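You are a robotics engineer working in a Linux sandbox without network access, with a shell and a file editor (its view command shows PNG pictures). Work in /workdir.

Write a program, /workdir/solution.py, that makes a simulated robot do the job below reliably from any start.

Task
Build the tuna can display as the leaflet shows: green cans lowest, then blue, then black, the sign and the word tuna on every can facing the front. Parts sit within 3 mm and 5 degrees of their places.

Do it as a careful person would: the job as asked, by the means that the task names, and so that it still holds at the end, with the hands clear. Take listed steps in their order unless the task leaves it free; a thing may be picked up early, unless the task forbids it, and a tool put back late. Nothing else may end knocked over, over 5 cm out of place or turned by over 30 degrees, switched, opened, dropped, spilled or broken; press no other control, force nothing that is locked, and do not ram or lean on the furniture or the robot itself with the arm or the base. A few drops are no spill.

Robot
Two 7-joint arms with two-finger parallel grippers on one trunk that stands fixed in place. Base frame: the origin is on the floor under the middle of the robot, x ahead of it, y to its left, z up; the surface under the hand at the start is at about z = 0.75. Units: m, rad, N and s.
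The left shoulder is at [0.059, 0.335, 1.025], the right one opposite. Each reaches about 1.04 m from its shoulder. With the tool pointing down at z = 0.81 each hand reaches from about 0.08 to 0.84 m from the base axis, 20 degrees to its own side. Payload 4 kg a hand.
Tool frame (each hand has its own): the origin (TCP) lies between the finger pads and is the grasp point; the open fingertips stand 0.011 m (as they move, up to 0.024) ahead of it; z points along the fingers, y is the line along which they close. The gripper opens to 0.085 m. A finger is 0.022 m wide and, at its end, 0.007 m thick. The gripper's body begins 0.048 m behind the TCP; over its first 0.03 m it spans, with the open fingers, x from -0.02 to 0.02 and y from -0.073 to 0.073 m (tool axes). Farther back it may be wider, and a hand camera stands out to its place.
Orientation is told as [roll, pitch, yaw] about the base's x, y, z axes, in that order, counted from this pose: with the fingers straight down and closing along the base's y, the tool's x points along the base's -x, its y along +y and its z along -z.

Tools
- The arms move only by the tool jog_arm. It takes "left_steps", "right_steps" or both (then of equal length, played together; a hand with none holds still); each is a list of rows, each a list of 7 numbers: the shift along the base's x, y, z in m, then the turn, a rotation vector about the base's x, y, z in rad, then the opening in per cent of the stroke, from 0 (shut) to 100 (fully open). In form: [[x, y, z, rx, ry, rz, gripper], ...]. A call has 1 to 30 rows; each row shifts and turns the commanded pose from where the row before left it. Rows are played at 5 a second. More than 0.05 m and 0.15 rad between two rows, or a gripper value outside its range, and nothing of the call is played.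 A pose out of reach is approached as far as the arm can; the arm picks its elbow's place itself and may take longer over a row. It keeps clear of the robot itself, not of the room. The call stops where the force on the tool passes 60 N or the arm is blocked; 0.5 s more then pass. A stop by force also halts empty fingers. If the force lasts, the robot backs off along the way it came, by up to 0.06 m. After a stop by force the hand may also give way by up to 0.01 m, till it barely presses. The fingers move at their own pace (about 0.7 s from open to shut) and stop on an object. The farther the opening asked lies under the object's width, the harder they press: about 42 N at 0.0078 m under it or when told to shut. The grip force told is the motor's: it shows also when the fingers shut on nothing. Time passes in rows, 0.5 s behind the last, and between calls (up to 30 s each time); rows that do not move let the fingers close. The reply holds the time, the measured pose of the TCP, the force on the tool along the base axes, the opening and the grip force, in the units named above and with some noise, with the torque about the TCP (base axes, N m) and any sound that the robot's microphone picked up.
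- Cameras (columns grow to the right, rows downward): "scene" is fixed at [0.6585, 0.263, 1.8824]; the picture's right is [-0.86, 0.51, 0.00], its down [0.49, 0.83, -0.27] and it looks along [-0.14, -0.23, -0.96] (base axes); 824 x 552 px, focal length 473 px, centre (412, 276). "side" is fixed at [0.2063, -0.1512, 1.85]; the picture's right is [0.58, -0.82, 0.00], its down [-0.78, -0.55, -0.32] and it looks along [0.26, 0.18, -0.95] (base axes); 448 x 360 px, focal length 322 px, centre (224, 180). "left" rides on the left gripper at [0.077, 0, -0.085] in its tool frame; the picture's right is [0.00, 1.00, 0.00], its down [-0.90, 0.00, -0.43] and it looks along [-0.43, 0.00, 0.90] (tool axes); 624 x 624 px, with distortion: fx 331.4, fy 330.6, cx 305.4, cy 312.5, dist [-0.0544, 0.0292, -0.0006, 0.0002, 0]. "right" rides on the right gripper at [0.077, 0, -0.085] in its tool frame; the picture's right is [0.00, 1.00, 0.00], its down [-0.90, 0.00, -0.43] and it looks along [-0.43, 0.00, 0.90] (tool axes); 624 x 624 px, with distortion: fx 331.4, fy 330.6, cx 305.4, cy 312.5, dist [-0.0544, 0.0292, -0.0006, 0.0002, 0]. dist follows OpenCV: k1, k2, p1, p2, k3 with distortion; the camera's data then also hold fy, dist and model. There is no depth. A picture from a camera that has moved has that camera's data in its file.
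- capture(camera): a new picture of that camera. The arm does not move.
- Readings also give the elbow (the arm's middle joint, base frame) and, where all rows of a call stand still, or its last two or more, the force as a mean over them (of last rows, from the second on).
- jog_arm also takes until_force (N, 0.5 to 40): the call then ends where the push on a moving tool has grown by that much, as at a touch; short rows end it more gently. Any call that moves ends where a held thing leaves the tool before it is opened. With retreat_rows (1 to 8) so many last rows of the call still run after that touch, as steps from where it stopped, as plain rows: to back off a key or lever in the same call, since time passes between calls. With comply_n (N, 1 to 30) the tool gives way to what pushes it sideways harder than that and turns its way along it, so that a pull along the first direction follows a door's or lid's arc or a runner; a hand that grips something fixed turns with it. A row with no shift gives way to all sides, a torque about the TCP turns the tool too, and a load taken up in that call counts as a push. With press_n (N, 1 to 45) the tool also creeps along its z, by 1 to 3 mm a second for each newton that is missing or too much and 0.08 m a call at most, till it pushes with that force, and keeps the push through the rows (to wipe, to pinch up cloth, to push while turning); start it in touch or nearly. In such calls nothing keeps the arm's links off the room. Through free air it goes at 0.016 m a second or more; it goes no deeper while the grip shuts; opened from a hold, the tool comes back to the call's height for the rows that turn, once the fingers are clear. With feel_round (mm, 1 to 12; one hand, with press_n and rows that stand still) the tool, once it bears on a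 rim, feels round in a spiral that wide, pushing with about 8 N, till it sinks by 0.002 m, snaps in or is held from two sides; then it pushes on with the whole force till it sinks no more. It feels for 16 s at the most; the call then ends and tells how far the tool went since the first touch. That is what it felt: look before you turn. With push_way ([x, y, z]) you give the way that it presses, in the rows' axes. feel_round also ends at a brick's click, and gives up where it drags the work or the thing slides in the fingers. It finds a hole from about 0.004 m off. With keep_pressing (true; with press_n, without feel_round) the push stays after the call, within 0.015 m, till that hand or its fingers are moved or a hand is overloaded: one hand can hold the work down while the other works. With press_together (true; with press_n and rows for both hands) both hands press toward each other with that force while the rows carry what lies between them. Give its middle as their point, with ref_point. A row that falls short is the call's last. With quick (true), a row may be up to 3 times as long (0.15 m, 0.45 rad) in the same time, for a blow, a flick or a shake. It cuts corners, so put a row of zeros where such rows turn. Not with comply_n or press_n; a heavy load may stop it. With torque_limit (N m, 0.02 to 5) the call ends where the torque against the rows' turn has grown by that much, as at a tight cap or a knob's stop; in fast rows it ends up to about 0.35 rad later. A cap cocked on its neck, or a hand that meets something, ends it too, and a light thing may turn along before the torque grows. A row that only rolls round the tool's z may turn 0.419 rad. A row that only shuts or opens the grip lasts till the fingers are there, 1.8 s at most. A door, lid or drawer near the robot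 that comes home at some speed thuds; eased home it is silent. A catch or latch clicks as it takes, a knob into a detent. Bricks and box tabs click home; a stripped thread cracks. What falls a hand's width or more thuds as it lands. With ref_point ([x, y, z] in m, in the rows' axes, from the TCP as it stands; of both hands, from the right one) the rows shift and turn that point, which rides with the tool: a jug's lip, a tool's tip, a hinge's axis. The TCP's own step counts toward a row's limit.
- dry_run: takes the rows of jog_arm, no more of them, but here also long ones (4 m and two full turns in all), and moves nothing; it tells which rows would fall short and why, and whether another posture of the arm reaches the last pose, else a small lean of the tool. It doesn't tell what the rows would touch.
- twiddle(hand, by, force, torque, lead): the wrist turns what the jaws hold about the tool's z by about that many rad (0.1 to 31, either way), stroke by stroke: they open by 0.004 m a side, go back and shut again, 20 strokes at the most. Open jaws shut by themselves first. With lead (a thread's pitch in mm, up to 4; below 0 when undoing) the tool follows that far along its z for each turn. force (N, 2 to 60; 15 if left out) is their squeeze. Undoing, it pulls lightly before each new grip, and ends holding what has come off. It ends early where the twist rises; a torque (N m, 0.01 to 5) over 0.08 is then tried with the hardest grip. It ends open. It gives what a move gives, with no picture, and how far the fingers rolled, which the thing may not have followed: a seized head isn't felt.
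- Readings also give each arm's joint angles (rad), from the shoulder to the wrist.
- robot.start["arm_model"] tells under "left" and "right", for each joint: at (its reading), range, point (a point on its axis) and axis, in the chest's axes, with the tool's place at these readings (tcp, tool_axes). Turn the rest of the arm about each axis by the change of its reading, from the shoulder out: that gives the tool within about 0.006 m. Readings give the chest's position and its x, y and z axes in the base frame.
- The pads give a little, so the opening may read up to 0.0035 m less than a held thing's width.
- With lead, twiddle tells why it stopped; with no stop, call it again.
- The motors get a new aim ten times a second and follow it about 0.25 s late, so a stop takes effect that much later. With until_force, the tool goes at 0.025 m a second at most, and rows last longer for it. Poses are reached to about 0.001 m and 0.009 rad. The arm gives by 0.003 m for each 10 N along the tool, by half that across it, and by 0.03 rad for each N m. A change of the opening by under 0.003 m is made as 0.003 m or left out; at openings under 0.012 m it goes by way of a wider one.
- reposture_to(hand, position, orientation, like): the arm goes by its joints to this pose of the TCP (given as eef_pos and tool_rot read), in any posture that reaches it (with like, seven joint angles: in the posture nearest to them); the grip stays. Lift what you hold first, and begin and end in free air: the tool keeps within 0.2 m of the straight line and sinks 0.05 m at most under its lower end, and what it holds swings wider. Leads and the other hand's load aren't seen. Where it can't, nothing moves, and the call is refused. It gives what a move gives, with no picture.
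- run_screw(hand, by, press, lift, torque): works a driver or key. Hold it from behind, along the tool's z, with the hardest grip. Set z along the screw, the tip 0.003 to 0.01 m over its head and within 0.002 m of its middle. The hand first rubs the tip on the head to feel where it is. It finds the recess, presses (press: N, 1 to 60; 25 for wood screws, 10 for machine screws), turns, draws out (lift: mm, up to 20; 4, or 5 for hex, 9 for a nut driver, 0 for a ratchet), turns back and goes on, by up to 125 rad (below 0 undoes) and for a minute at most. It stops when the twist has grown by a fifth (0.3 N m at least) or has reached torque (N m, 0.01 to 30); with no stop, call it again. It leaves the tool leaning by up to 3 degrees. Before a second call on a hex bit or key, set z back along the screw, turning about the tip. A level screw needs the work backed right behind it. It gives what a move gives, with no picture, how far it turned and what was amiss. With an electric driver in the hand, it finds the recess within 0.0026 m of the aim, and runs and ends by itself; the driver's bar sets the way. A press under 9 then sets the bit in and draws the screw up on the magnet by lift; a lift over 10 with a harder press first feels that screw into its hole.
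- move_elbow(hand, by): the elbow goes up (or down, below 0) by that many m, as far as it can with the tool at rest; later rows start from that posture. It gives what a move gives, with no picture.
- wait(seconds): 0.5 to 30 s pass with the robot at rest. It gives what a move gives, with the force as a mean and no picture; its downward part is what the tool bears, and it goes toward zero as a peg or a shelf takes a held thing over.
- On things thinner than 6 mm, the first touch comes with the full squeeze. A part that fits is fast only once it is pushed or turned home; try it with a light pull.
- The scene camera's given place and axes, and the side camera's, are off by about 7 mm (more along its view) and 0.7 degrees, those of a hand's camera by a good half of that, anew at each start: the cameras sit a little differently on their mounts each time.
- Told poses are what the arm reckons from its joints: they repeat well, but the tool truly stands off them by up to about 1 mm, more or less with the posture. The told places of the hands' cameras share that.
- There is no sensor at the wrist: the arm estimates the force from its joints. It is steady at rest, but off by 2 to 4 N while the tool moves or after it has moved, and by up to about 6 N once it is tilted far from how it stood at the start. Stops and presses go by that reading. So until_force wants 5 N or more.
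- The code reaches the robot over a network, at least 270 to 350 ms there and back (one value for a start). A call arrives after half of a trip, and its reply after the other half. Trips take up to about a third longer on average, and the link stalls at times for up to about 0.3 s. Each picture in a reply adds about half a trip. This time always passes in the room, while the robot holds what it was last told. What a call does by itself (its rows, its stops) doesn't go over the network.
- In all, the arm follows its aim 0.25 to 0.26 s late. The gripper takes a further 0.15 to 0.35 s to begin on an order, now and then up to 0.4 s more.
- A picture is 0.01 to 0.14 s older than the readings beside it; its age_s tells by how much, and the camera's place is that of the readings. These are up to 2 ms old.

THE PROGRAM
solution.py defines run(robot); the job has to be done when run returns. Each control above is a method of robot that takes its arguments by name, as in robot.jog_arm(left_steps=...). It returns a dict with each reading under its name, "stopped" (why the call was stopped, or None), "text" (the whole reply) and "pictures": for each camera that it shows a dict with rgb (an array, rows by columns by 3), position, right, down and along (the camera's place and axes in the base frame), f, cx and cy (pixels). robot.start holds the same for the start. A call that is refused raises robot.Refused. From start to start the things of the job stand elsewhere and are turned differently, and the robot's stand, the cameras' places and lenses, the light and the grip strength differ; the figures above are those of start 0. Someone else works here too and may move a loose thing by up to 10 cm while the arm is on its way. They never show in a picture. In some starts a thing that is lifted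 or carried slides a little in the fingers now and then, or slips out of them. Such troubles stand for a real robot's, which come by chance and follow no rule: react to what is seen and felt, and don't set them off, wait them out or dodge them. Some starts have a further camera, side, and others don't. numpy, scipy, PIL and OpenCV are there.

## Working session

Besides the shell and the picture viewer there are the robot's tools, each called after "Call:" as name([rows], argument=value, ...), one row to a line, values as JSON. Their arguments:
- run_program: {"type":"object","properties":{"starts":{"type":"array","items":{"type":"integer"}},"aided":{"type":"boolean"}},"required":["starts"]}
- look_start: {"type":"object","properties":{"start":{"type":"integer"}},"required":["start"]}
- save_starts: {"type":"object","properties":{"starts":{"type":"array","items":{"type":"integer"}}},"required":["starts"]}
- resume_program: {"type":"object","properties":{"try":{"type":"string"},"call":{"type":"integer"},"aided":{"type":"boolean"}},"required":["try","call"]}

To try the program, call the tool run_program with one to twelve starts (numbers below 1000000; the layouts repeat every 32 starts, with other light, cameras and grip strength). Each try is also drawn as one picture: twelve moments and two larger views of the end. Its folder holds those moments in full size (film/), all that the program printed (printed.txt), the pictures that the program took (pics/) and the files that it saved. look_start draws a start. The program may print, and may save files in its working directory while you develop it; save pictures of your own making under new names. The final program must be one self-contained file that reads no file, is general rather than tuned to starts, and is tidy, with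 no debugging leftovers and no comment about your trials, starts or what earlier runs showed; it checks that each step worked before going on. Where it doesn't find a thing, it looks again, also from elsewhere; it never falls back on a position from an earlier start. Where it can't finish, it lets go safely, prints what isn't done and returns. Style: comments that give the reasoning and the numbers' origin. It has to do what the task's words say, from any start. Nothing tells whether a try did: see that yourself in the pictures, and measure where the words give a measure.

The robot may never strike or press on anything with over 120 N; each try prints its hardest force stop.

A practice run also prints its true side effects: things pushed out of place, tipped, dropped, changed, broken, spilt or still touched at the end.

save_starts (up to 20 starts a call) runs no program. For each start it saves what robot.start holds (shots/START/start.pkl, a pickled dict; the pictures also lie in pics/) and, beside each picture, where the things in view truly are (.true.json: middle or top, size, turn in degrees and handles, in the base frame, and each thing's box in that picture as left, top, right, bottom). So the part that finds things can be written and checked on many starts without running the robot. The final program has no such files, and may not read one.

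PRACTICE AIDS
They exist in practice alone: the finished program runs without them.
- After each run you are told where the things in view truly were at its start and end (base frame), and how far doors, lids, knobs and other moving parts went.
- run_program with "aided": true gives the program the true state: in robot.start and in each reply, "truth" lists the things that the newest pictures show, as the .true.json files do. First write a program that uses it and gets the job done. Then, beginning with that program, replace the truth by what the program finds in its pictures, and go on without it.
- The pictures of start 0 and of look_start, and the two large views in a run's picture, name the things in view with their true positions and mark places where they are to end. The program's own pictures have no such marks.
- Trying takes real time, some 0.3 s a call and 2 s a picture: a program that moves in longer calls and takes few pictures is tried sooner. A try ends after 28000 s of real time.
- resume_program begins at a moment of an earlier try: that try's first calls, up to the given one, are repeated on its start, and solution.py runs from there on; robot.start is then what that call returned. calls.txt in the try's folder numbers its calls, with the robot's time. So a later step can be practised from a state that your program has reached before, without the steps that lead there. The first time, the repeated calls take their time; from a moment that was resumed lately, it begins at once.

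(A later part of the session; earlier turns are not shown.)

```bash
cd /workdir && wc -l src/*.py dev/*.py && cat dev/hook.py && cat src/f_job.py
```

```text
   398 src/a_geo.py
   264 src/b_vision.py
   222 src/c_find.py
   136 src/d_arm.py
   285 src/e_plan.py
   459 src/f_job.py
    53 dev/ba.py
     6 dev/build.py
    78 dev/dv.py
     9 dev/ed.py
    26 dev/emu.py
    57 dev/exp3.py
    29 dev/explib.py
    55 dev/fake.py
    73 dev/gfit.py
    54 dev/hook.py
    23 dev/mont.py
    40 dev/pfit.py
    20 dev/rect.py
    10 dev/t.py
    31 dev/t1.py
     9 dev/t2.py
     4 dev/t3.py
     7 dev/t4.py
    32 dev/t5.py
    14 dev/t6.py
    10 dev/tfall.py
    22 dev/tins.py
    19 dev/tpick.py
    13 dev/tr.py
     9 dev/trace.py
    15 dev/tslip.py
    15 dev/tsurvey.py
  2497 total


# ---- dev hook
import pickle, time, traceback, resource
NAMES={'display base':'base','display post':'post','small sweet corn can':'green can','small spring water can':'blue can','small hot pepper can':'black can','long shelf':'long shelf','short shelf':'short shelf','display sign':'sign'}
class Rec:
    def __init__(s,r): s._r=r; s.start=r.start; s.Refused=r.Refused; s.n=0; s.pic=0; s.truth=r.start.get('truth'); s.last=r.start; s.log=[]; s.all=[]
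    def __getattr__(s,n):
        def f(**k):
            r=getattr(s._r,n)(**k); s.n+=1
            if n=='capture':
                s.truth=r.get('truth'); s.pic=s.n; s.all=(s.all+[s.truth])[-6:]
                s.log.append(('pic',s.n,k['camera'],{a:b for a,b in r['pictures'][k['camera']].items() if a!='rgb'},s.last[k['camera']+'_opening'],s.truth))
            else:
                s.last=r
                h='left' if 'left_steps' in k else 'right'
                if r['stopped']: print(f'{s.n} stop' if 'as was asked' in r['stopped'] else f'   STOP {s.n} '+r['stopped'][:110],r['stopped'][:17],r[h+'_contact_force'],r[h+'_joint angles'][5])
                ex={a:b for a,b in r.items() if not a.startswith(('left','right','chest','stopped')) and a not in('text','truth','pictures','stopped','t','taken')}
                if ex: print('   EXTRA',s.n,str(ex)[:300])
            return r
        return f
def fmt(v,d=1): return '['+' '.join(f'{x:.{d}f}' for x in v)+']'
def note(*a):
    out=[]
    for x in a:
        if isinstance(x,Thing):
            tr=sum(REC.all,[]) if a[0] in('survey','base') and REC.truth is not None else REC.truth
            T=[t for t in tr or [] if NAMES.get(t['name'])==x.kind]
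            if T:
                t=min(T,key=lambda t:np.linalg.norm(t['centre']-x.middle));dy=wrap(yaw_of(x.pose)-t['yaw']-90)
                if x.kind=='post': dy=wrap(2*dy)/2
                out.append(f"{x.kind} err{fmt((x.middle-t['centre'])*1000)} {dy:.1f}d"+(f" tilt{t['tilt']}" if t['tilt']%90 else ''))
            else: out.append(f'{x.kind}@{fmt(x.middle*1000)} {yaw_of(x.pose):.1f}d')
        elif isinstance(x,np.ndarray) and x.shape==(4,4): out.append(fmt(origin(x)*1000)+fmt(np.degrees(rotation_between(np.eye(4),x))))
        elif isinstance(x,np.ndarray): out.append(fmt(x,2 if len(x)==7 else 1))
        elif isinstance(x,(float,np.floating)): out.append(f'{x:.2f}')
        else: out.append(str(x)[:150])
    print(f"{REC.n}/{REC.pic} t{REC.last['t']:.0f}",*out)
    if JOB and JOB[0].scene:
        S=JOB[0].scene
        REC.log.append(('state',REC.n,a[0],S.bench.pose,[(t.kind,t.pose) for t in S.built],[(t.kind,t.pose) for t in S.loose],[(r.mount_error,r.tool,r.joints) for r in S.arms],[(x.kind,x.pose) for x in a if isinstance(x,Thing)]))
_run=run;JOB=[];_init=Job.__init__
def _i(self,robot): _init(self,robot); JOB[:]=[self]
Job.__init__=_i
def run(robot):
    global REC
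    REC=Rec(robot)
    try: _run(REC)
    except Exception: traceback.print_exc()
    finally:
        pickle.dump(REC.log,open('log.pkl','wb'))
        open('notes.txt','w').write(''.join(LINES)); _print(''.join(l for l in LINES if not l[0].isdigit())[-600:],'calls',REC.n,'t',REC.last['t'],'cpu %.0f'%time.process_time(),'MB',resource.getrusage(0).ru_maxrss//1024)
_print=print;LINES=[]
def print(*a): LINES.append(' '.join(map(str,a))+'\n'); open('notes.txt','a').write(LINES[-1])
from e_plan import *  # DEV
# ---------------------------------------------------------------------------- the job

class Mishap(Exception):
    """A step didn't work; it is tried again after a fresh look."""


class Stuck(Exception):
    """The job can't go on."""


# Tool poses (x and y from the bench's origin, z, yaw, lean) for the left hand; the right one
# mirrors them. Calibrating needs the leaflet seen from many directions.
LEAFLET_VIEWS = [(-.30, .10, .98, -10, 25), (-.30, -.02, .90, 15, 25), (-.29, .04, .92, 55, 15),
                 (-.29, .06, .90, 100, 0), (-.30, .03, .93, 150, -20), (-.32, .08, .89, 10, 5)]
TABLE_VIEWS = [(-.36, .26, .93, 10, 20), (-.28, .27, 1.0, 15, 5), (-.27, .40, .98, 25, 5),
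               (-.20, .36, .95, 20, 15)]
MORE_TABLE_VIEWS = [(-.27, .30, .93, 70, 10), (-.25, .38, .95, 120, -10), (-.38, .38, .90, 20, 10)]
MIDDLE_VIEWS = [(-.38, .02, .98, 10, 20), (-.32, .12, 1.02, 15, 5), (-.27, .16, .98, -10, 15)]
DISPLAY_VIEWS = [(-.12, .06, .83, 15, 35), (-.12, -.06, .83, -5, 35)]  # from the post's axis

TOUCH = 8         # N; the force reading is off by up to 4 N while the arm moves
SLOW = 1.5 * MM   # a row's length where a part may touch: a stop takes effect after 0.25 s
SEATED = 2 * MM   # half of a rim's height
NUDGES = [(0, 0), (1.2, 0), (-1.2, 0), (0, 1.1), (0, -1.1), (2.4, 0), (-2.4, 0)]  # mm


class Job:
    def __init__(self, robot):
        self.robot = robot
        self.arms = [Arm(robot, "left"), Arm(robot, "right")]
        self.scene = None
        self.begun = None    # the plan that is under way
        self.carried = None  # the same, while its part is in the fingers

    # ------------------------------------------------------------------------ getting about

    def travel(self, arm, pose, unwind=False):
        """Along a free path; False if there is none. With unwind, the wrist ends as at home."""
        thing = self.carried.thing if self.carried and self.carried.arm is arm else None
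        load = thing and thing.at(inv(self.carried.grip.held))
        opening = arm.opening if thing else arm.asked_opening
        for _ in range(2):
            routes = self.scene.free_routes(arm, arm.joints, arm.tool, pose, opening, thing, load)
            paths = (path for path, joints in routes if not unwind or abs(joints - arm.POSTURE)[4:].max() < 1.5)
            path = next(filter(arm.can_play, itertools.islice(paths, 8)), None)
            if path is None:
                break
            _ = arm.follow(arm.joints, path)[-1]  # DEV
            if not arm.play(path):
                raise Mishap(f"The {arm.name} arm was {arm.stopped}.")
            if abs(arm.joints - _).max() > 0.3: note("joints differ", arm.joints, _)  # DEV
            if distance(arm.tool, pose) < 0.01 and angle(arm.tool, pose) < 4:
                return True
            print("   SHORT", arm.joints)  # DEV
        note("no route", arm.name, unwind, pose)  # DEV
        return False

    def feel_to(self, arm, pose, step):
        """Goes straight, unless the hand meets something. The force reading wanders, so only a
        second stop counts."""
        return any(arm.move(pose, step, until_force=TOUCH) for _ in range(2))

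    def park(self, arm):
        """Out of the other arm's way, and back to the posture that the joints drift away from."""
        for _ in range(3):
            unturned = tool_pose(*origin(arm.home), yaw_of(arm.tool))
            if (distance(arm.tool, arm.home) < 0.02 or self.travel(arm, arm.home, unwind=True)
                    or self.travel(arm, unturned)):
                return arm.straighten()
            self.feel_to(arm, shift(-0.02, 0, 0.05) @ arm.tool, 5 * MM)
        raise Stuck(f"The {arm.name} arm has no free way back.")

    def call(self, arm):
        """Leaves the bench to this arm."""
        for other in self.arms:
            if other is not arm:
                self.park(other)

    def tour(self, arm, spots, frame=None):
        self.call(arm)
        arm.asked_opening = FULL_OPENING
        frame = self.scene.bench.pose if frame is None else frame
        poses = [frame @ tool_pose(x, arm.side * y, z - TABLE_Z, arm.side * yaw, lean)
                 for x, y, z, yaw, lean in spots]
        return [arm.look() for pose in poses if self.travel(arm, pose)]

    # ------------------------------------------------------------------------ looking round

    def get_ready(self):
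        views = [View(self.robot.start["pictures"][arm.name], arm.opening, np.eye(4)) for arm in self.arms]
        for arm in self.arms:
            arm.straighten()
        for _ in range(2):
            views += [arm.look() for arm in self.arms]
            bench, quality = find_bench(views)
            note("bench", quality, bench)  # DEV
            if quality > 0.3:
                break
            for arm in self.arms:
                arm.move(shift(0.05, -0.08 * arm.side, 0.05) @ arm.tool)
        else:
            raise Stuck("The bench isn't to be seen.")
        self.scene = Scene(self.arms, bench)
        self.scene.built = [self.find_base([view for arm in self.arms for view in self.calibrate(arm)])]
        views = [view for arm in self.arms for view in self.survey(arm)]
        self.scene.bench, _ = fit(bench, views, self.scene.besides(), slide=0.02, twist=0, firm=(1e-5, 1e-3))
        note("bench", _, self.scene.bench)  # DEV
        self.find_missing(self.arms[1])

    def calibrate(self, arm):
        views = []
        for rise in (0, 0.03):
            views += self.tour(arm, np.add(LEAFLET_VIEWS, [0, rise, rise, 0, 0]))
            for _ in range(2):  # the second round matches better, as it starts from the first
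                arm.mount_error, scatter = calibrate(views, self.scene.leaflet.pose)
                for view in views:
                    view.pose = view.told @ arm.mount_error
            note("calibrated", len(views), scatter * 1000)  # DEV
            if scatter < 0.4 * MM:
                return views
        raise Stuck(f"The {arm.name} camera can't be calibrated.")

    def find_base(self, views):
        x, y, _ = origin(self.scene.bench.pose)
        for arm in (*self.arms, None):
            found = find_parts(Search(views, (x - 0.43, x - 0.15), (y - 0.3, y + 0.3), 2 * MM), ["base"], [])
            note("base", *found)  # DEV
            if found:
                return found[0]
            views = arm and self.tour(arm, MIDDLE_VIEWS)
        raise Stuck("The display's base isn't to be seen.")

    def survey(self, arm, spots=TABLE_VIEWS, fallen=False):
        """Looks for the missing parts on this arm's half of the bench."""
        scene = self.scene
        views = self.tour(arm, spots)
        x, y, _ = origin(scene.bench.pose)
        search = Search(views, (x - 0.44, x + 0.02), sorted([y - 0.1 * arm.side, y + 0.62 * arm.side]),
                        2 * MM, [scene.leaflet])
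        scene.loose += find_parts(search, scene.missing, scene.besides(), fallen)
        note("survey", *[t for t in scene.loose if scene.is_near(arm, t)])  # DEV
        return views

    def find_missing(self, first):
        """Looks for parts that aren't accounted for: first with this arm, then from elsewhere."""
        for arm in sorted(self.arms, key=lambda arm: arm is not first):
            for spots in (TABLE_VIEWS, MORE_TABLE_VIEWS, MIDDLE_VIEWS):
                if self.scene.missing:
                    if spots is not TABLE_VIEWS: print("   MISSING", self.scene.missing)  # DEV
                    self.park(arm)
                    self.survey(arm, spots, fallen=True)

    def refit(self, thing, views, slide=6 * MM, **options):
        """A thing fitted anew near where it was, with the fit's quality."""
        others = self.scene.besides(thing)
        found, quality = fit(thing, views, others, slide=slide, twist=4, **options)
        if thing.kind in CANS:
            turned, match = read_label(found, views, others)
            found = turned if match > 0.55 else found
        return found, quality

    # ------------------------------------------------------------------------ picking up

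    def pick(self, plan):
        """Comes nearer in steps and looks at each, since someone may move the part meanwhile."""
        arm, thing, grip = plan.arm, plan.thing, plan.grip
        planned, views = thing.pose, []
        arm.asked_opening = grip.opening
        if not self.travel(arm, planned @ grip.before @ shift(z=-APPROACH)):
            raise Mishap(f"No free way to the {thing.kind}.")
        for back in (0.04, 0.0, None):
            views.append(arm.look())
            found, quality = self.refit(thing, views[-1:])
            if quality < 0.4 or distance(found.pose, planned) > 6 * MM or angle(found.pose, planned) > 8:
                note("pick?", back, quality, found)  # DEV
                raise Mishap(f"The {thing.kind} isn't as it was.")
            if distance(found.pose, thing.pose) > 2 * MM:
                views = views[-1:]
            thing.pose = found.pose
            if len(views) > 1:  # two views also tell how high the hand truly is
                thing.pose = self.refit(thing, views, 2 * MM, firm=(MM, 0.1))[0].pose
            if back is not None and not self.feel_to(arm, thing.pose @ grip.before @ shift(z=-back), 5 * MM):
                raise Mishap(f"The fingers met something beside the {thing.kind}.")
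        note("pick", quality, thing)  # DEV
        plan.picked = thing.at(thing.pose), views[-1]
        arm.grip(0)
        note("gripped", arm.opening * 1000, arm.force)  # DEV
        if abs(arm.opening - grip.width) > 4 * MM:
            raise Mishap(f"The fingers didn't get the {thing.kind}.")
        self.carried = plan
        if not arm.move(self.scene.lift(thing.pose) @ arm.tool, 0.015):
            raise Mishap(f"The {thing.kind} didn't come up ({arm.stopped}).")

    # ------------------------------------------------------------------------ putting down

    def holds(self, plan):
        return plan.arm.opening > plan.grip.width - 6 * MM

    def look_at_held(self, plan):
        """Takes a view and finds the part in the fingers in it. If it has slid, the plan's grip
        is put right. In that view the part then counts as a piece of the hand."""
        arm, thing = plan.arm, plan.thing
        view = arm.look()
        if not self.holds(plan):
            raise Mishap(f"The {thing.kind} has slipped out of the fingers.")
        guess = thing.at(arm.tool @ inv(plan.grip.held))
        found = track_label(*plan.picked, guess, view) if thing.kind in CANS else None
        quality = 9  # DEV
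        if found is None:
            pads, fits = arm.tool @ turn("x", 90), []
            for swing in (0, 18, -18, 36, -36):  # held off its middle, it may swing round the pads
                swung = guess.at(pads @ turn("z", swing) @ inv(pads) @ guess.pose)
                fits.append(fit(swung, [view], self.scene.besides(thing), pads, 0.018, 12, (0.5 * MM, 0.4)))
                if fits[0][1] > 0.62:
                    break
            found, quality = max(fits, key=lambda found: found[1])
            if quality < 0.45:
                note("held?", quality, found)  # DEV
                raise Mishap(f"The {thing.kind} has shifted too far in the fingers.")
            if thing.kind in CANS:
                found = track_label(*plan.picked, found, view) or found
        note("held", quality, found, inv(guess.pose) @ found.pose)  # DEV
        thing.pose = found.pose
        if distance(found.pose, guess.pose) > 3 * MM or angle(found.pose, guess.pose) > 3:
            print("   SLID", thing.kind, np.round(origin(inv(guess.pose) @ found.pose) * 1000, 1), round(angle(found.pose, guess.pose), 1))  # DEV
            plan.grip = replace(plan.grip, held=inv(thing.pose) @ arm.tool)
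        view.hand.append(found)
        return view

    def find_support(self, support, views, held=None):
        """The base or a shelf as these views show it, which includes how far the arm is off in
        height. The base is loose: if it has moved, all that is built has moved along."""
        found, quality = fit(support, views, self.scene.besides(support, held), slide=4 * MM, twist=3, firm=(MM, 0.2))
        note("support", quality, found, inv(support.pose) @ found.pose)  # DEV
        if quality < 0.4:
            raise Mishap(f"The {support.kind} isn't as it was.")
        spin = turn("z", yaw_of(found.pose) - yaw_of(support.pose))
        move = shift(*found.pose[:2, 3]) @ spin @ shift(*-support.pose[:2, 3])
        for thing in self.scene.built if support.kind == "base" else [support]:
            thing.pose = move @ thing.pose
        return found

    def find_post_top(self, plan, view):
        """How far the post's top is from where it should be: the post can lean by 3 degrees. The
        part hides it, so the hand looks from nearby, unturned to keep the arm's errors the same."""
        arm, thing, post = plan.arm, plan.thing, plan.place.support
        top = post.skin[post.skin[:, 2] > post.skin[:, 2].max() - 0.04]
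        views, start = [], arm.tool
        for y in (0.03, -0.03, 0):
            poses = [shift(x, y, z) @ start for x in (-0.04, -0.065, -0.09) for z in (-0.008, -0.04)]
            seen = [view.would_see(pose, top, []).mean() for pose in poses]
            for share, pose in sorted(zip(np.round(seen, 1), poses), key=lambda pair: -pair[0]):
                if len(views) < 2 and share > 0.3 and self.travel(arm, pose):
                    views.append(self.look_at_held(plan))
                    break
        if not views or not self.travel(arm, start):
            raise Mishap(f"No free way for the {thing.kind}.")
        found, quality = fit(post, views, self.scene.besides(post, thing), slide=7 * MM, twist=0, firm=(MM, 1))
        note("post", quality, found, inv(post.pose) @ found.pose)  # DEV
        if quality < 0.4:
            raise Mishap("the post isn't as it was")
        end = [0, 0, POST_LENGTH * MM / 2]
        return shift(*apply(found.pose, end) - apply(post.pose, end))

    def insert(self, plan):
        """Lowers the part into its place, and checks that it went all the way down. If it didn't,
        it is tried again a little off, mostly along the line of sight, where pictures tell least."""
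        arm, thing, place = plan.arm, plan.thing, plan.place
        on_post = place.support.kind == "post"
        views = [self.look_at_held(plan)]
        for ahead, aside in NUDGES:
            nudge = shift(*apply(turn("z", yaw_of(arm.tool)), [ahead * MM, aside * MM, 0]))
            if on_post:
                nudge = nudge @ self.find_post_top(plan, views[-1])
            for _ in range(4):
                if not on_post:  # fitted to the same pictures, so that the camera's errors cancel
                    place = replace(place, support=self.find_support(plan.place.support, views, thing))
                if self.scene.room_to_place(arm, thing, plan.place, plan.grip, -2 * MM) < -2 * MM:
                    raise Mishap(f"The {thing.kind} has slid so that the hand has no room.")
                mouth, held = nudge @ place.pose(place.depth + 3 * MM), inv(thing.pose) @ arm.tool
                miss = inv(mouth) @ thing.pose
                note("miss", miss)  # DEV
                if np.linalg.norm(origin(miss) * [1, 1, 0.1]) < 0.6 * MM and angle(mouth, thing.pose) < 1:
                    break
                # The joints stick in small steps to the side, so the hand always comes from above.
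                above = shift(z=9 * MM) @ mouth @ held
                arm.play(line(arm.tool, above, 5 * MM) + line(above, mouth @ held, 3 * MM))
                views = [views[0], self.look_at_held(plan)]
            held = inv(thing.pose) @ arm.tool
            # What goes over the post ends above the socket, so that the post stands upright.
            seat = shift(z=nudge[2, 3]) @ place.pose() if on_post else nudge @ place.pose()
            stages = [(shift(z=-9 * MM) @ mouth, SLOW), (shift(z=4 * MM) @ seat, 4 * MM), (shift(z=-MM) @ seat, SLOW)]
            for pose, step in stages if place.depth > 0.01 else stages[-1:]:
                if not arm.move(pose @ held, step, until_force=TOUCH) or distance(arm.tool, pose @ held) > 3 * MM:
                    break
            note("down", bool(arm.stopped), arm.force, (origin(arm.tool) - origin(pose @ held)) * 1000)  # DEV
            views = [self.look_at_held(plan)]
            note("seat", inv(seat) @ thing.pose)  # DEV
            if thing.pose[2, 3] - seat[2, 3] < SEATED:
                return
            print("   RETRY", thing.kind)  # DEV
            arm.move(shift(z=mouth[2, 3] + 0.012 - thing.pose[2, 3]) @ arm.tool, 5 * MM)
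            views = [self.look_at_held(plan)]
        raise Mishap(f"The {thing.kind} doesn't go into its place.")

    def set_down(self, arm, pose):
        """Lowers the hand to this pose, or till what it holds stands on the table."""
        if self.feel_to(arm, shift(z=5 * MM) @ pose, 3 * MM):
            arm.move(shift(z=-MM) @ pose, SLOW, until_force=TOUCH)

    def let_go(self, arm, opening):
        arm.grip(opening)
        self.carried = None
        arm.move(arm.tool @ shift(z=-APPROACH), 0.015)

    def transfer(self, plan):
        arm, thing, place = plan.arm, plan.thing, plan.place
        note("PLAN", thing.kind, arm.name, place.support.kind, yaw_of(plan.grip.held), 180 - tilt_of(plan.grip.held))  # DEV
        self.begun = plan
        self.pick(plan)
        if not self.travel(arm, place.pose(place.depth + HOVER) @ plan.grip.held):
            raise Mishap(f"There is no free way for the {thing.kind}.")
        if place.support is self.scene.bench:
            self.look_at_held(plan)
            self.set_down(arm, place.pose() @ inv(thing.pose) @ arm.tool)
        else:
            self.insert(plan)
        self.let_go(arm, plan.grip.width + RELEASE)
        thing.pose, self.begun = place.pose(), None

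    # ------------------------------------------------------------------------ after a mishap

    def set_aside(self, plan):
        """Puts what the hand holds on a free spot, or else back where it came from."""
        arm, thing, grip = plan.arm, plan.thing, plan.grip
        yaws = yaw_of(plan.picked[0].pose) + np.array([0, 45, -45, 90, -90, 135, -135, 180])
        ways = [turn("z", yaw) @ attitude for attitude in attitudes(thing.kind) for yaw in yaws]
        spots = (place.pose() @ grip.held for place in self.scene.free_places(arm, thing, ways)
                 if self.scene.room_to_place(arm, thing, place, grip) >= 0)
        for pose in itertools.chain(itertools.islice(spots, 12), [plan.picked[1].tool]):
            if self.travel(arm, shift(z=LIFT) @ pose):
                self.set_down(arm, pose)
                return self.let_go(arm, grip.width + RELEASE)
        self.set_down(arm, shift(z=TABLE_Z - arm.tool[2, 3]) @ arm.tool)
        self.let_go(arm, grip.width + RELEASE)

    def empty_hand(self):
        """Backs out of the plan that is under way."""
        plan, arm = self.begun, self.begun.arm
        arm.grip(arm.asked_opening)  # a stop halts the fingers; if the part is gone, they shut
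        if self.carried and self.holds(plan):
            self.set_aside(plan)
        elif self.carried:
            self.carried = None
            arm.look()  # DEV
            arm.move(shift(z=LIFT) @ arm.tool)
        elif distance(arm.tool, plan.thing.pose @ plan.grip.before) < APPROACH - 0.01:
            self.let_go(arm, plan.grip.opening)

    def recover(self):
        """A part that falls or is moved may push others, so all on that side are found anew."""
        plan, scene = self.begun, self.scene
        self.empty_hand()
        self.begun = None
        scene.loose = [thing for thing in scene.loose
                       if thing is not plan.thing and not scene.is_near(plan.arm, thing)]
        self.find_missing(plan.arm)

    # ------------------------------------------------------------------------ the steps

    def misplaced(self, plans):
        """Looks at the display from the front. Gives the plans whose parts don't sit right."""
        base, arm = self.scene.built[0], plans[-1].arm
        views = self.tour(arm, DISPLAY_VIEWS, shift(*base.pose[:2, 3], plans[0].thing.middle[2]))
        as_seen = self.find_support(base, views).pose @ inv(base.pose)
        faulty = []
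        for plan in plans:
            thing, seat = plan.thing, as_seen @ plan.place.pose()
            thing.pose = seat
            found, quality = self.refit(thing, views, firm=(MM, 1))
            if thing.kind == "sign":
                found = recognise(found, views, self.scene.besides(thing)) or found
            note("review", quality, found, inv(seat) @ found.pose)  # DEV
            thing.pose = plan.place.pose()
            if quality < 0.35 or distance(found.pose, seat) > 3 * MM or angle(found.pose, seat) > 3.5:
                print("   BAD?", thing.kind)  # DEV
                thing.pose = inv(as_seen) @ found.pose
                faulty.append(plan)
        return faulty

    def step(self, kind, *goals):
        """One step of the leaflet. What doesn't sit right is taken out and put in again."""
        scene, done = self.scene, []
        for _ in range(8 + 5 * len(goals)):
            try:
                if self.begun:
                    self.recover()
                for arm in self.arms:
                    self.park(arm)
                if len(done) == len(goals):
                    for plan in self.misplaced(done):
                        done.remove(plan)
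                        scene.built.remove(plan.thing)
                        scene.loose.append(plan.thing)
                    if len(done) == len(goals):
                        return done[0].thing
                    continue
                goal = next(goal for goal in goals if all(plan.place is not goal for plan in done))
                plan = scene.choose(kind, goal)
                if plan is None:
                    raise Stuck(f"There is no {kind} that a hand can bring.")
                self.transfer(plan)
                if plan.place is goal:
                    done.append(plan)
                    scene.loose.remove(plan.thing)
                    scene.built.append(plan.thing)
            except Mishap as mishap:
                print(mishap)
        raise Stuck(f"The {kind} won't go to its place.")

    def build(self):
        self.get_ready()
        tier = base = self.scene.built[0]
        post = self.step("post", Place(base, shift(z=(PLATE + POST_LENGTH / 2) * MM), (SOCKET_TOP - PLATE) * MM))

        def on_post(depth):
            return Place(post, shift(z=(POST_LENGTH / 2 - depth) * MM), depth * MM)

        floor, free = PLATE, POST_LENGTH
        for kind, count, shelf_kind in zip(CANS, (4, 3, 2), ("long shelf", "short shelf", None)):
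            row = sorted((np.arange(count) - (count - 1) / 2) * PITCH, key=abs)
            self.step(kind, *(Place(tier, shift(ROW_X * MM, y * MM, floor * MM), RIM * MM) for y in row))
            free -= CAN_HEIGHT
            if shelf_kind:
                tier = self.step(shelf_kind, on_post(free))
                floor, free = SHELF_FLOOR, free - SHELF_FLOOR
        self.step("sign", on_post(SIGN_SOCKET))

    def finish(self):
        """Leaves the hands empty and clear."""
        if self.begun:
            self.empty_hand()
        for arm in self.arms if self.scene else ():
            self.park(arm)


def run(robot):
    job = Job(robot)
    try:
        job.build()
        print("The display is built.")
    except (Stuck, Mishap, robot.Refused) as reason:
        built = Counter(thing.kind for thing in job.scene.built) if job.scene else Counter()
        print("Not done:", reason, "Still to be placed:", ", ".join((KIT - built).elements()))
    try:
        job.finish()
    except (Stuck, Mishap, robot.Refused) as reason:
        print("The hands aren't clear:", reason)
```

```bash
cd /workdir && cat src/d_arm.py
```

```text
from c_find import *  # DEV
# ---------------------------------------------------------------------------- an arm

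class Arm:
    """One arm: its readings, a model of how it will move, and the calls that move it."""

    REACH = 0.722        # shoulder to wrist; stretched it is 0.735, where the arm can't steer
    WRIST = 0.31         # from the TCP back to the wrist joint
    POSTURE = [0.0, 0.0, 0.0, 1.8, 0.0, 1.4, 2.8]  # the joints at home

    def __init__(self, robot, name):
        self.robot, self.name, self.side = robot, name, 1 if name == "left" else -1
        model = robot.start["arm_model"][name]
        chest = shift(*robot.start["chest position"])
        self.points = apply(chest, model["point"])
        self.axes = unit(np.array(model["axis"]))
        self.modelled_at = np.array(model["at"])
        self.low, self.high = np.add(model["range"], [0.2, -0.2]).T  # the robot shuns the ends
        self.modelled_tool = chest @ shift(*model["tcp"])
        self.modelled_tool[:3, :3] = Rotation.from_matrix(np.array(model["tool_axes"]).T).as_matrix()
        self.home = tool_pose(0.36, 0.33 * self.side, 1.08, 20 * self.side)
        self.mount_error = np.eye(4)
        self.asked_opening = FULL_OPENING
        self.read(robot.start)

    def read(self, reply):
        self.joints = np.array(reply[self.name + "_joint angles"])
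        roll, pitch, yaw = np.degrees(reply[self.name + "_tool_rot"])
        self.tool = tool_pose(*reply[self.name + "_eef_pos"], yaw, -pitch, roll)
        self.opening = reply[self.name + "_opening"]
        self.force = np.array(reply[self.name + "_contact_force"])
        self.stopped = reply["stopped"]

    def chain(self, joints):
        """The tool's pose, and a point on each joint's axis and that axis, at these angles."""
        turns = Rotation.from_rotvec(self.axes * (joints - self.modelled_at)[:, None]).as_matrix()
        pose, points, axes = np.eye(4), np.zeros((7, 3)), np.zeros((7, 3))
        for i, (point, axis, matrix) in enumerate(zip(self.points, self.axes, turns)):
            points[i], axes[i] = pose[:3, :3] @ point + pose[:3, 3], pose[:3, :3] @ axis
            pose[:3, :3] = pose[:3, :3] @ matrix
            pose[:3, 3] = points[i] - pose[:3, :3] @ point
        return pose @ self.modelled_tool, points, axes

    def follow(self, joints, poses):
        """The joint angles at each pose of a path, or None if the arm can't keep to it. Like the
        robot, this takes the smallest joint steps and works round a joint that is at its end."""
        result = []
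        for pose in poses:
            before = joints
            for _ in range(6):
                tool, points, axes = self.chain(joints)
                miss = np.r_[origin(pose) - origin(tool), rotation_between(tool, pose)]
                if np.linalg.norm(miss) < 0.002:
                    break
                jacobian = np.r_[np.cross(axes, origin(tool) - points).T, axes.T]
                for _ in range(2):
                    step = jacobian.T @ np.linalg.solve(jacobian @ jacobian.T + 1e-5 * np.eye(6), miss)
                    at_end = ((joints <= self.low) & (step < 0)) | ((joints >= self.high) & (step > 0))
                    jacobian[:, at_end] = 0
                joints = np.clip(joints + step, self.low, self.high)
            else:
                return None
            if abs(joints - before).max() > 0.7:  # so fast only close to a singular posture
                return None
            result.append(joints)
        return np.array(result)

    def reaches(self, pose):
        return 0.28 < np.linalg.norm(apply(pose, [0, 0, -self.WRIST]) - self.points[1]) < self.REACH

    def may_spin(self, joints, poses):
        """A quick test before follow: the path is in reach and doesn't wind the wrist far too far."""
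        spin = sum(np.arctan2(b[:3, 0] @ a[:3, 1], b[:3, 0] @ a[:3, 0]) for a, b in zip(poses, poses[1:]))
        sense = self.axes[6] @ self.modelled_tool[:3, 2]
        return abs(joints[6] + sense * spin) < self.high[6] + 2 and all(map(self.reaches, poses[1:]))

    def rows(self, poses):
        percent = float(np.clip(100 * self.asked_opening / FULL_OPENING, 0, 100))
        return [[*(origin(b) - origin(a)).tolist(), *rotation_between(a, b).round(6).tolist(), percent]
                for a, b in zip([self.tool, *poses], poses)]

    def can_play(self, poses):
        """Asks the robot itself: near a singular posture its joints may go another way."""
        some = poses[::-1][::1 + len(poses) // 30][::-1]
        return f"{self.name} hand would fall short" not in self.robot.dry_run(**{self.name + "_steps": self.rows(some)})

    def play(self, poses, **options):
        """Goes through the poses. False if the robot stopped it."""
        rows = self.rows(poses)
        for first in range(0, len(rows), 30):
            self.read(self.robot.jog_arm(**{self.name + "_steps": rows[first:first + 30]}, **options))
            if self.stopped:
                return False
        return True

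    def move(self, pose, step=0.03, **options):
        return self.play(line(self.tool, pose, step), **options)

    def reposture(self, x, z, lean, like):
        yaw = np.radians(yaw_of(self.home))
        try:
            self.read(self.robot.reposture_to(hand=self.name, position=[x, self.home[1, 3], z],
                                              orientation=[0.0, -np.radians(lean), yaw], like=list(like)))
        except self.robot.Refused:
            print("   REFUSED reposture", lean, self.joints)  # DEV
            return False
        return True

    def straighten(self):
        """From high above the bench: to the home pose with the elbow up and the wrist unwound."""
        x, y, z = origin(self.home)
        if distance(self.tool, self.home) < 0.02 and abs(self.joints - self.POSTURE).max() < 0.4:
            return
        if self.reposture(x, z, 0, self.POSTURE):
            return
        # A wrist that is bent backward can only be rolled over while it is nearly straight.
        self.move(tool_pose(x, y, z, yaw_of(self.tool)))
        for like in (self.joints, self.POSTURE):
            self.reposture(0.58, 1.25, 70, like)
        if not self.reposture(x, z, 0, self.POSTURE):
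            self.reposture(x, z, 0, self.joints)

    def grip(self, opening):
        self.asked_opening = opening
        self.play([self.tool] * 2)

    def rest(self, seconds=0.5):
        self.read(self.robot.wait(seconds=seconds))

    def look(self):
        """The arm is still creeping when a move returns, and a picture is older than its pose."""
        self.rest()
        picture = self.robot.capture(camera=self.name)["pictures"][self.name]
        return View(picture, self.opening, self.mount_error)
```

```bash
cd /workdir && cat src/e_plan.py
```

```text
from d_arm import *  # DEV
# ---------------------------------------------------------------------------- planning

@dataclass
class Grip:
    """The tool's pose in a part's frame: as the hand goes for it, and once it is held."""
    before: np.ndarray
    held: np.ndarray
    width: float
    opening: float
    cost: float


@functools.lru_cache(maxsize=None)
def grips(kind):
    """All ways to hold a part. A hand that leans to its camera's side sees the part's foot and
    its place best, and keeps clear of the post; those grips cost least."""

    def grip(spot, width, yaw, lean, depth, cost, spare=16):
        """The fingertips stand depth mm beyond that spot of the part."""
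        pose = tool_pose(*np.multiply(spot, MM), yaw, lean) @ shift(z=depth * MM - tip_ahead(width * MM))
        return Grip(pose, pose, width * MM, (width + spare) * MM, cost)

    def to_table(height, lean):
        """The depth that leaves a leaning pad's lower corner 1.5 mm over the table."""
        lean = np.radians(abs(lean))
        return (height - 1.5 - 11 * np.sin(lean)) / np.cos(lean)

    def turned(ways, pose):
        return [replace(way, before=pose @ way.before, held=pose @ way.held) for way in ways]

    def tipping(ways, tips):
        """Close to the wall the hand has to lean out: shutting, the fingers tip the part to them."""
        return [replace(way, opening=min(way.opening + tip * MM, 0.078), cost=way.cost + tip / 20,
                        before=shift(edge) @ turn("y", np.sign(edge) * tip) @ shift(-edge) @ way.held)
                for way in ways for edge in (-way.width / 2, way.width / 2) for tip in tips]

    if kind in CANS:  # the fingertips end 3 mm or more above the pockets' rims
        ways = [grip((0, 0, 24), 53, yaw, lean, 14, abs(lean - 18) / 20, spare=12)
                for lean in (-90, -58, 45, -12, 0, 10, 18, 28) for yaw in range(0, 360, 15)]
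        return ways + turned(ways[:72], part(kind, np.eye(4)).flipped("x").pose)  # for a fallen one
    if kind == "post":  # either end may go down and either face to the front
        ways = [grip((0, 0, z), width, yaw, lean, to_table(half, 90 - lean), abs(lean - 48) / 20 + abs(z) / 60)
                for width, half, yaw in ((30, 6, 0), (12, 15, 90))
                for z in (-25, 0, 25, 50) for lean in (40, 48, 56, 65, 80)]
        return [replace(way, before=turn("x", a) @ turn("z", b) @ way.held)
                for way in ways for a in (0, 180) for b in (0, 180)]
    if kind == "sign":
        ways = [grip((0, 0, 36), 24, yaw, lean, 18, abs(lean - 20) / 30, spare=24)
                for yaw in (90, 270) for lean in (-58, -45, -30, -15, 0, 15, 25, 35, 45)]
        flat = [grip((0, 0, 14), 50, yaw, lean, to_table(12, lean), 1)
                for yaw in (90, 270) for lean in (-45, 0, 30, 45)]
        flat += tipping(flat, (15, 20))
        faces = [shift(z=25 * MM) @ turn("y", side) @ shift(z=-12 * MM) for side in (90, -90)]
        return ways + tipping(ways, (10, 20, 30)) + turned(flat, faces[0]) + turned(flat, faces[1])
    by_tab = [grip((-5, 0, 6), 46, yaw, lean, to_table(6, lean), abs(lean - 25) / 30)
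              for yaw in (0, 180) for lean in (-12, 0, 12, 20, 28, 35, 42)]
    by_tray = [grip((ROW_X, y, 6), 58.6, yaw, lean, to_table(6, lean), 1 + abs(lean - 15) / 30, spare=12)
               for y in (-45, 45) for yaw in (90, 270) for lean in (-25, -12, 0, 12, 25)]
    return by_tab + by_tray


@dataclass(eq=False)
class Place:
    """Where a part is to go: its pose on a support, and how far it slides down into that."""
    support: Thing
    offset: np.ndarray
    depth: float = 0.0

    def pose(self, height=0.0):
        return shift(z=height) @ self.support.pose @ self.offset


@dataclass
class Plan:
    arm: Arm
    thing: Thing
    grip: Grip
    place: Place
    picked: tuple = None  # once it is gripped: the part as it stood, and the last view of it there


APPROACH = 0.08  # the open hand comes and goes this far along its own axis
SAG = 0.012      # room that is left under a part, in case it slides down in the fingers
LIFT = 0.06      # lifts a part over the cans
HOVER = 0.025    # over the mouth of its place
RELEASE = 0.008  # by how much the fingers open to let go: 4 mm a side fits between the cans


class Scene:
    """What stands where, and the planning of moves through it."""

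    def __init__(self, arms, bench):
        self.arms, self.bench = arms, bench
        self.loose, self.built = [], []

    @property
    def leaflet(self):
        return Thing("leaflet", LEAFLET, self.bench.pose @ SHEET)

    @property
    def missing(self):
        return list((KIT - Counter(thing.kind for thing in self.built + self.loose)).elements())

    def is_near(self, arm, thing):
        return arm.side * (thing.middle[1] - self.bench.pose[1, 3]) > 0

    def besides(self, *things):
        """All that stands on the bench but these."""
        return [self.leaflet] + [other for other in self.built + self.loose if other not in things]

    def obstacles(self, arm, *besides):
        idle = [Thing("hand", Cylinder(100, -355, 25), other.tool) for other in self.arms if other is not arm]
        return [Thing("walls", WALLS, self.bench.pose), *idle, *self.besides(*besides)]

    def follow(self, arm, joints, poses):
        """The joint angles at the end of a path, or None if the elbow would get near a wall."""
        postures = None if joints is None else arm.follow(joints, poses)
        if postures is None:
            return None
        elbows = np.array([arm.chain(posture)[1][3] for posture in [joints, *postures]])
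        gaps = WALLS.distance(apply(inv(self.bench.pose), elbows))
        return postures[-1] if gaps.min() > min(0.085, gaps[0] - 0.003) else None

    def routes(self, start, end, loaded):
        """Ways from start to end, low and direct ones first: up, toward the robot, across while
        turning, and down again."""
        level = loaded and abs(tilt_of(start @ loaded.pose) - tilt_of(end @ loaded.pose)) < 45
        if not loaded:
            yield [line(start, end, laps=laps) for laps in (0, 1, -1)]
        for rise, room, across in itertools.product((0, 0.04, 0.09, 0.16), (0, 0.2, 0.33), (1, 0, 2)):
            z = max(start[2, 3], end[2, 3]) + rise
            vias = [pose.copy() for pose in (start, start, end, end)]
            for via in vias:
                via[2, 3] = z
            for via in vias[1:3]:
                via[0, 3] = min(via[0, 3], self.bench.pose[0, 3] - room)
                via[1, 3] = (start, via, end)[across][1, 3]
            lead = line(start, vias[0]) + line(vias[0], vias[1])
            tail = line(vias[2], vias[3]) + line(vias[3], end)
            yield [lead + line(vias[1], vias[2], level=level, laps=laps) + tail for laps in (0, 1, -1)]

    def free_routes(self, arm, joints, start, end, opening, thing=None, load=None):
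        """Free paths for the hand, each with the joint angles at its end. If thing is carried,
        load is that thing in the tool's frame."""
        obstacles = [self.bench, *self.obstacles(arm, thing)]

        def gap(pose):
            skin = apply(pose, load.skin if load else np.zeros((0, 3)))
            carried = clearance(np.r_[skin, skin - [0, 0, SAG]], obstacles, enough=0.01)
            return min(hand_clearance(pose, opening, obstacles, 0.01), carried)

        needed = min(0.008, gap(start) - 0.5 * MM, gap(end) - 0.5 * MM)
        for paths in self.routes(start, end, load):
            for path in sorted(paths, key=len)[:2]:
                if arm.may_spin(joints, [start, *path]) and all(gap(pose) > needed for pose in path[::4]):
                    after = self.follow(arm, joints, path)
                    if after is not None and all(gap(pose) > needed for pose in path):
                        yield path, after

    def arrive(self, arm, joints, *trip):
        """The joint angles after the best free path, or None."""
        return None if joints is None else next((after for _, after in self.free_routes(arm, joints, *trip)), None)

    def lift(self, pose):
        """The move that frees a part at this pose: over the cans, or all the way off the post."""
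        below = apply(self.built[0].pose, [0, 0, (PLATE + POST_LENGTH) * MM]) - origin(pose)
        return shift(z=below[2] + HOVER if np.hypot(*below[:2]) < 0.01 else LIFT)

    def room_to_pick(self, arm, thing, grip):
        """The smallest gap while the hand comes, shuts and lifts; below 0 if it can't."""
        tool = thing.pose @ grip.before
        stages = [(tool, grip.opening), (tool, grip.width), (tool @ shift(z=-0.03), grip.opening),
                  (tool @ shift(z=-APPROACH), grip.opening), (self.lift(thing.pose) @ tool, grip.width)]
        return self.room(arm, thing, stages)

    def room_to_place(self, arm, thing, place, grip, least=0.0):
        tool, opening = place.pose() @ grip.held, grip.width + RELEASE
        stages = [(tool @ shift(z=-back), opening) for back in (0, 0.03, APPROACH)]
        stages += [(shift(z=z) @ tool, grip.width) for z in np.linspace(0, place.depth + HOVER, 3)]
        return self.room(arm, thing, stages, least)

    def room(self, arm, thing, stages, least=0.0):
        if not all(arm.reaches(tool) and tool[2, 2] < -0.3 for tool, _ in stages):
            return -1.0
        gap, obstacles = 0.008, self.obstacles(arm, thing)
        for tool, opening in stages:
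            gap = hand_clearance(tool, opening, obstacles, gap)
            if gap < least or hand_clearance(tool, opening, [self.bench], 0) < -MM:
                return -1.0
        return gap

    def feasible(self, plan):
        """Plays the whole transfer through on the arm's model."""
        arm, thing, grip, place = plan.arm, plan.thing, plan.grip, plan.place
        pick, put = thing.pose @ grip.before, place.pose() @ grip.held
        near, lifted = pick @ shift(z=-APPROACH), self.lift(thing.pose) @ pick
        over = shift(z=place.depth + HOVER) @ put
        joints = self.arrive(arm, arm.joints, arm.tool, near, grip.opening)
        joints = self.follow(arm, joints, line(near, pick) + line(pick, lifted))
        joints = self.arrive(arm, joints, lifted, over, grip.width, thing, thing.at(inv(grip.held)))
        return self.follow(arm, joints, line(over, put) + line(put, put @ shift(z=-APPROACH))) is not None

    def options(self, arm, thing, place, choice):
        """Plans with the grips of this choice that have room at both ends, the best first."""
        options = []
        for grip in choice:
            here = self.room_to_pick(arm, thing, grip)
            there = self.room_to_place(arm, thing, place, grip) if here >= 0 else -1
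            if there >= 0:
                options.append((grip.cost - (here + there) / 0.005, Plan(arm, thing, grip, place)))
        return [plan for _, plan in sorted(options, key=lambda option: option[0])]

    def free_places(self, arm, thing, ways):
        """Spots on the table with room for the fingers all round, the handiest first, each in
        all of these attitudes."""
        spots = itertools.product(np.arange(-0.36, -0.08, 0.04), np.arange(0.2, 0.52, 0.05))
        for x, y in sorted(spots, key=lambda spot: np.hypot(spot[0] + 0.26, spot[1] - 0.3)):
            for attitude in ways:
                place = Place(self.bench, shift(x, arm.side * y, -TABLE_Z) @ resting(thing.kind, attitude).pose)
                on_bench = BENCH.distance(apply(place.offset, thing.shape.skin) * [1, 1, 0]).max() <= 0
                if on_bench and clearance(thing.at(place.pose()).skin, self.obstacles(arm, thing)) > 0.02:
                    yield place

    def plan_stopover(self, arm, thing, ways, next_move):
        """A move to a spot on the table, in one of these attitudes, from where there is a next move."""
        ways = [turn("z", arm.side * yaw) @ way for yaw in (20, -20, 70, -70, 115, -115, 160, -160) for way in ways]
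        taking = [grip for grip in grips(thing.kind) if self.room_to_pick(arm, thing, grip) >= 0]
        places = itertools.islice(self.free_places(arm, thing, ways), 100 if taking else 0)
        for plans in itertools.islice(filter(None, (self.options(arm, thing, p, taking) for p in places)), 20):
            plan = next(filter(self.feasible, plans[:3]), None)
            if plan:
                now, thing.pose = thing.pose, plan.place.pose()
                leads_on, thing.pose = next_move(), now
                if leads_on:
                    return plan
        return None

    def plan_righting(self, arm, thing):
        """One grip tips a part by a quarter turn, round the line along which the fingers close. So
        what is upside down goes onto its side first, and so does a sign that lies flat."""
        if thing.pose[2, 2] < -0.7 or (thing.kind == "sign" and abs(thing.pose[2, 0]) > 0.7):
            ways = [turn("x", 90) @ turn("z", roll) for roll in range(0, 360, 90 if thing.kind in CANS else 180)]
            return self.plan_stopover(arm, thing, ways, lambda: self.plan_righting(arm, thing))
        return self.plan_stopover(arm, thing, [np.eye(4)], lambda: True)

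    def plan_move(self, thing, goal):
        """The next move toward having this part at the goal, or None. The arm on the part's own
        side is asked first, for the other one would have to reach over the display."""
        near, far = sorted(self.arms, key=lambda arm: not self.is_near(arm, thing))
        if thing.kind != "post" and tilt_of(thing.pose) > 45:
            as_it_is = [levelled(thing)]
            return (self.plan_righting(near, thing)
                    or self.plan_stopover(near, thing, as_it_is, lambda: self.plan_righting(near, thing))
                    or self.plan_righting(far, thing))
        fitting = {arm: [grip for grip in grips(thing.kind) if self.room_to_place(arm, thing, goal, grip) >= 0]
                   for arm in self.arms}

        def direct(arm):
            return next(filter(self.feasible, self.options(arm, thing, goal, fitting[arm])[:10]), None)

        laid_out = attitudes("post") if thing.kind == "post" else [np.eye(4)]
        return (direct(near)
                or (fitting[near] and self.plan_stopover(near, thing, laid_out, lambda: direct(near)))
                or direct(far)
                or self.plan_stopover(near, thing, laid_out, lambda: direct(far))
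                or self.plan_stopover(far, thing, laid_out, lambda: direct(far)))

    def plan_clearing(self, thing):
        """A move that takes a neighbour out of the fingers' way, or None."""
        gaps = {other: clearance(thing.skin, [other]) for other in self.loose if other is not thing}
        for other, arm in itertools.product(sorted(gaps, key=gaps.get), self.arms):
            if gaps[other] < 0.05 and self.is_near(arm, other):
                plan = self.plan_stopover(arm, other, [levelled(other)], lambda: clearance(thing.skin, [other]) > 0.05)
                if plan:
                    return plan
        return None

    def choose(self, kind, goal):
        things = sorted((thing for thing in self.loose if thing.kind == kind),
                        key=lambda thing: distance(thing.pose, goal.pose()))
        moves = (self.plan_move(thing, goal) for thing in things)
        return next(filter(None, itertools.chain(moves, map(self.plan_clearing, things))), None)
```

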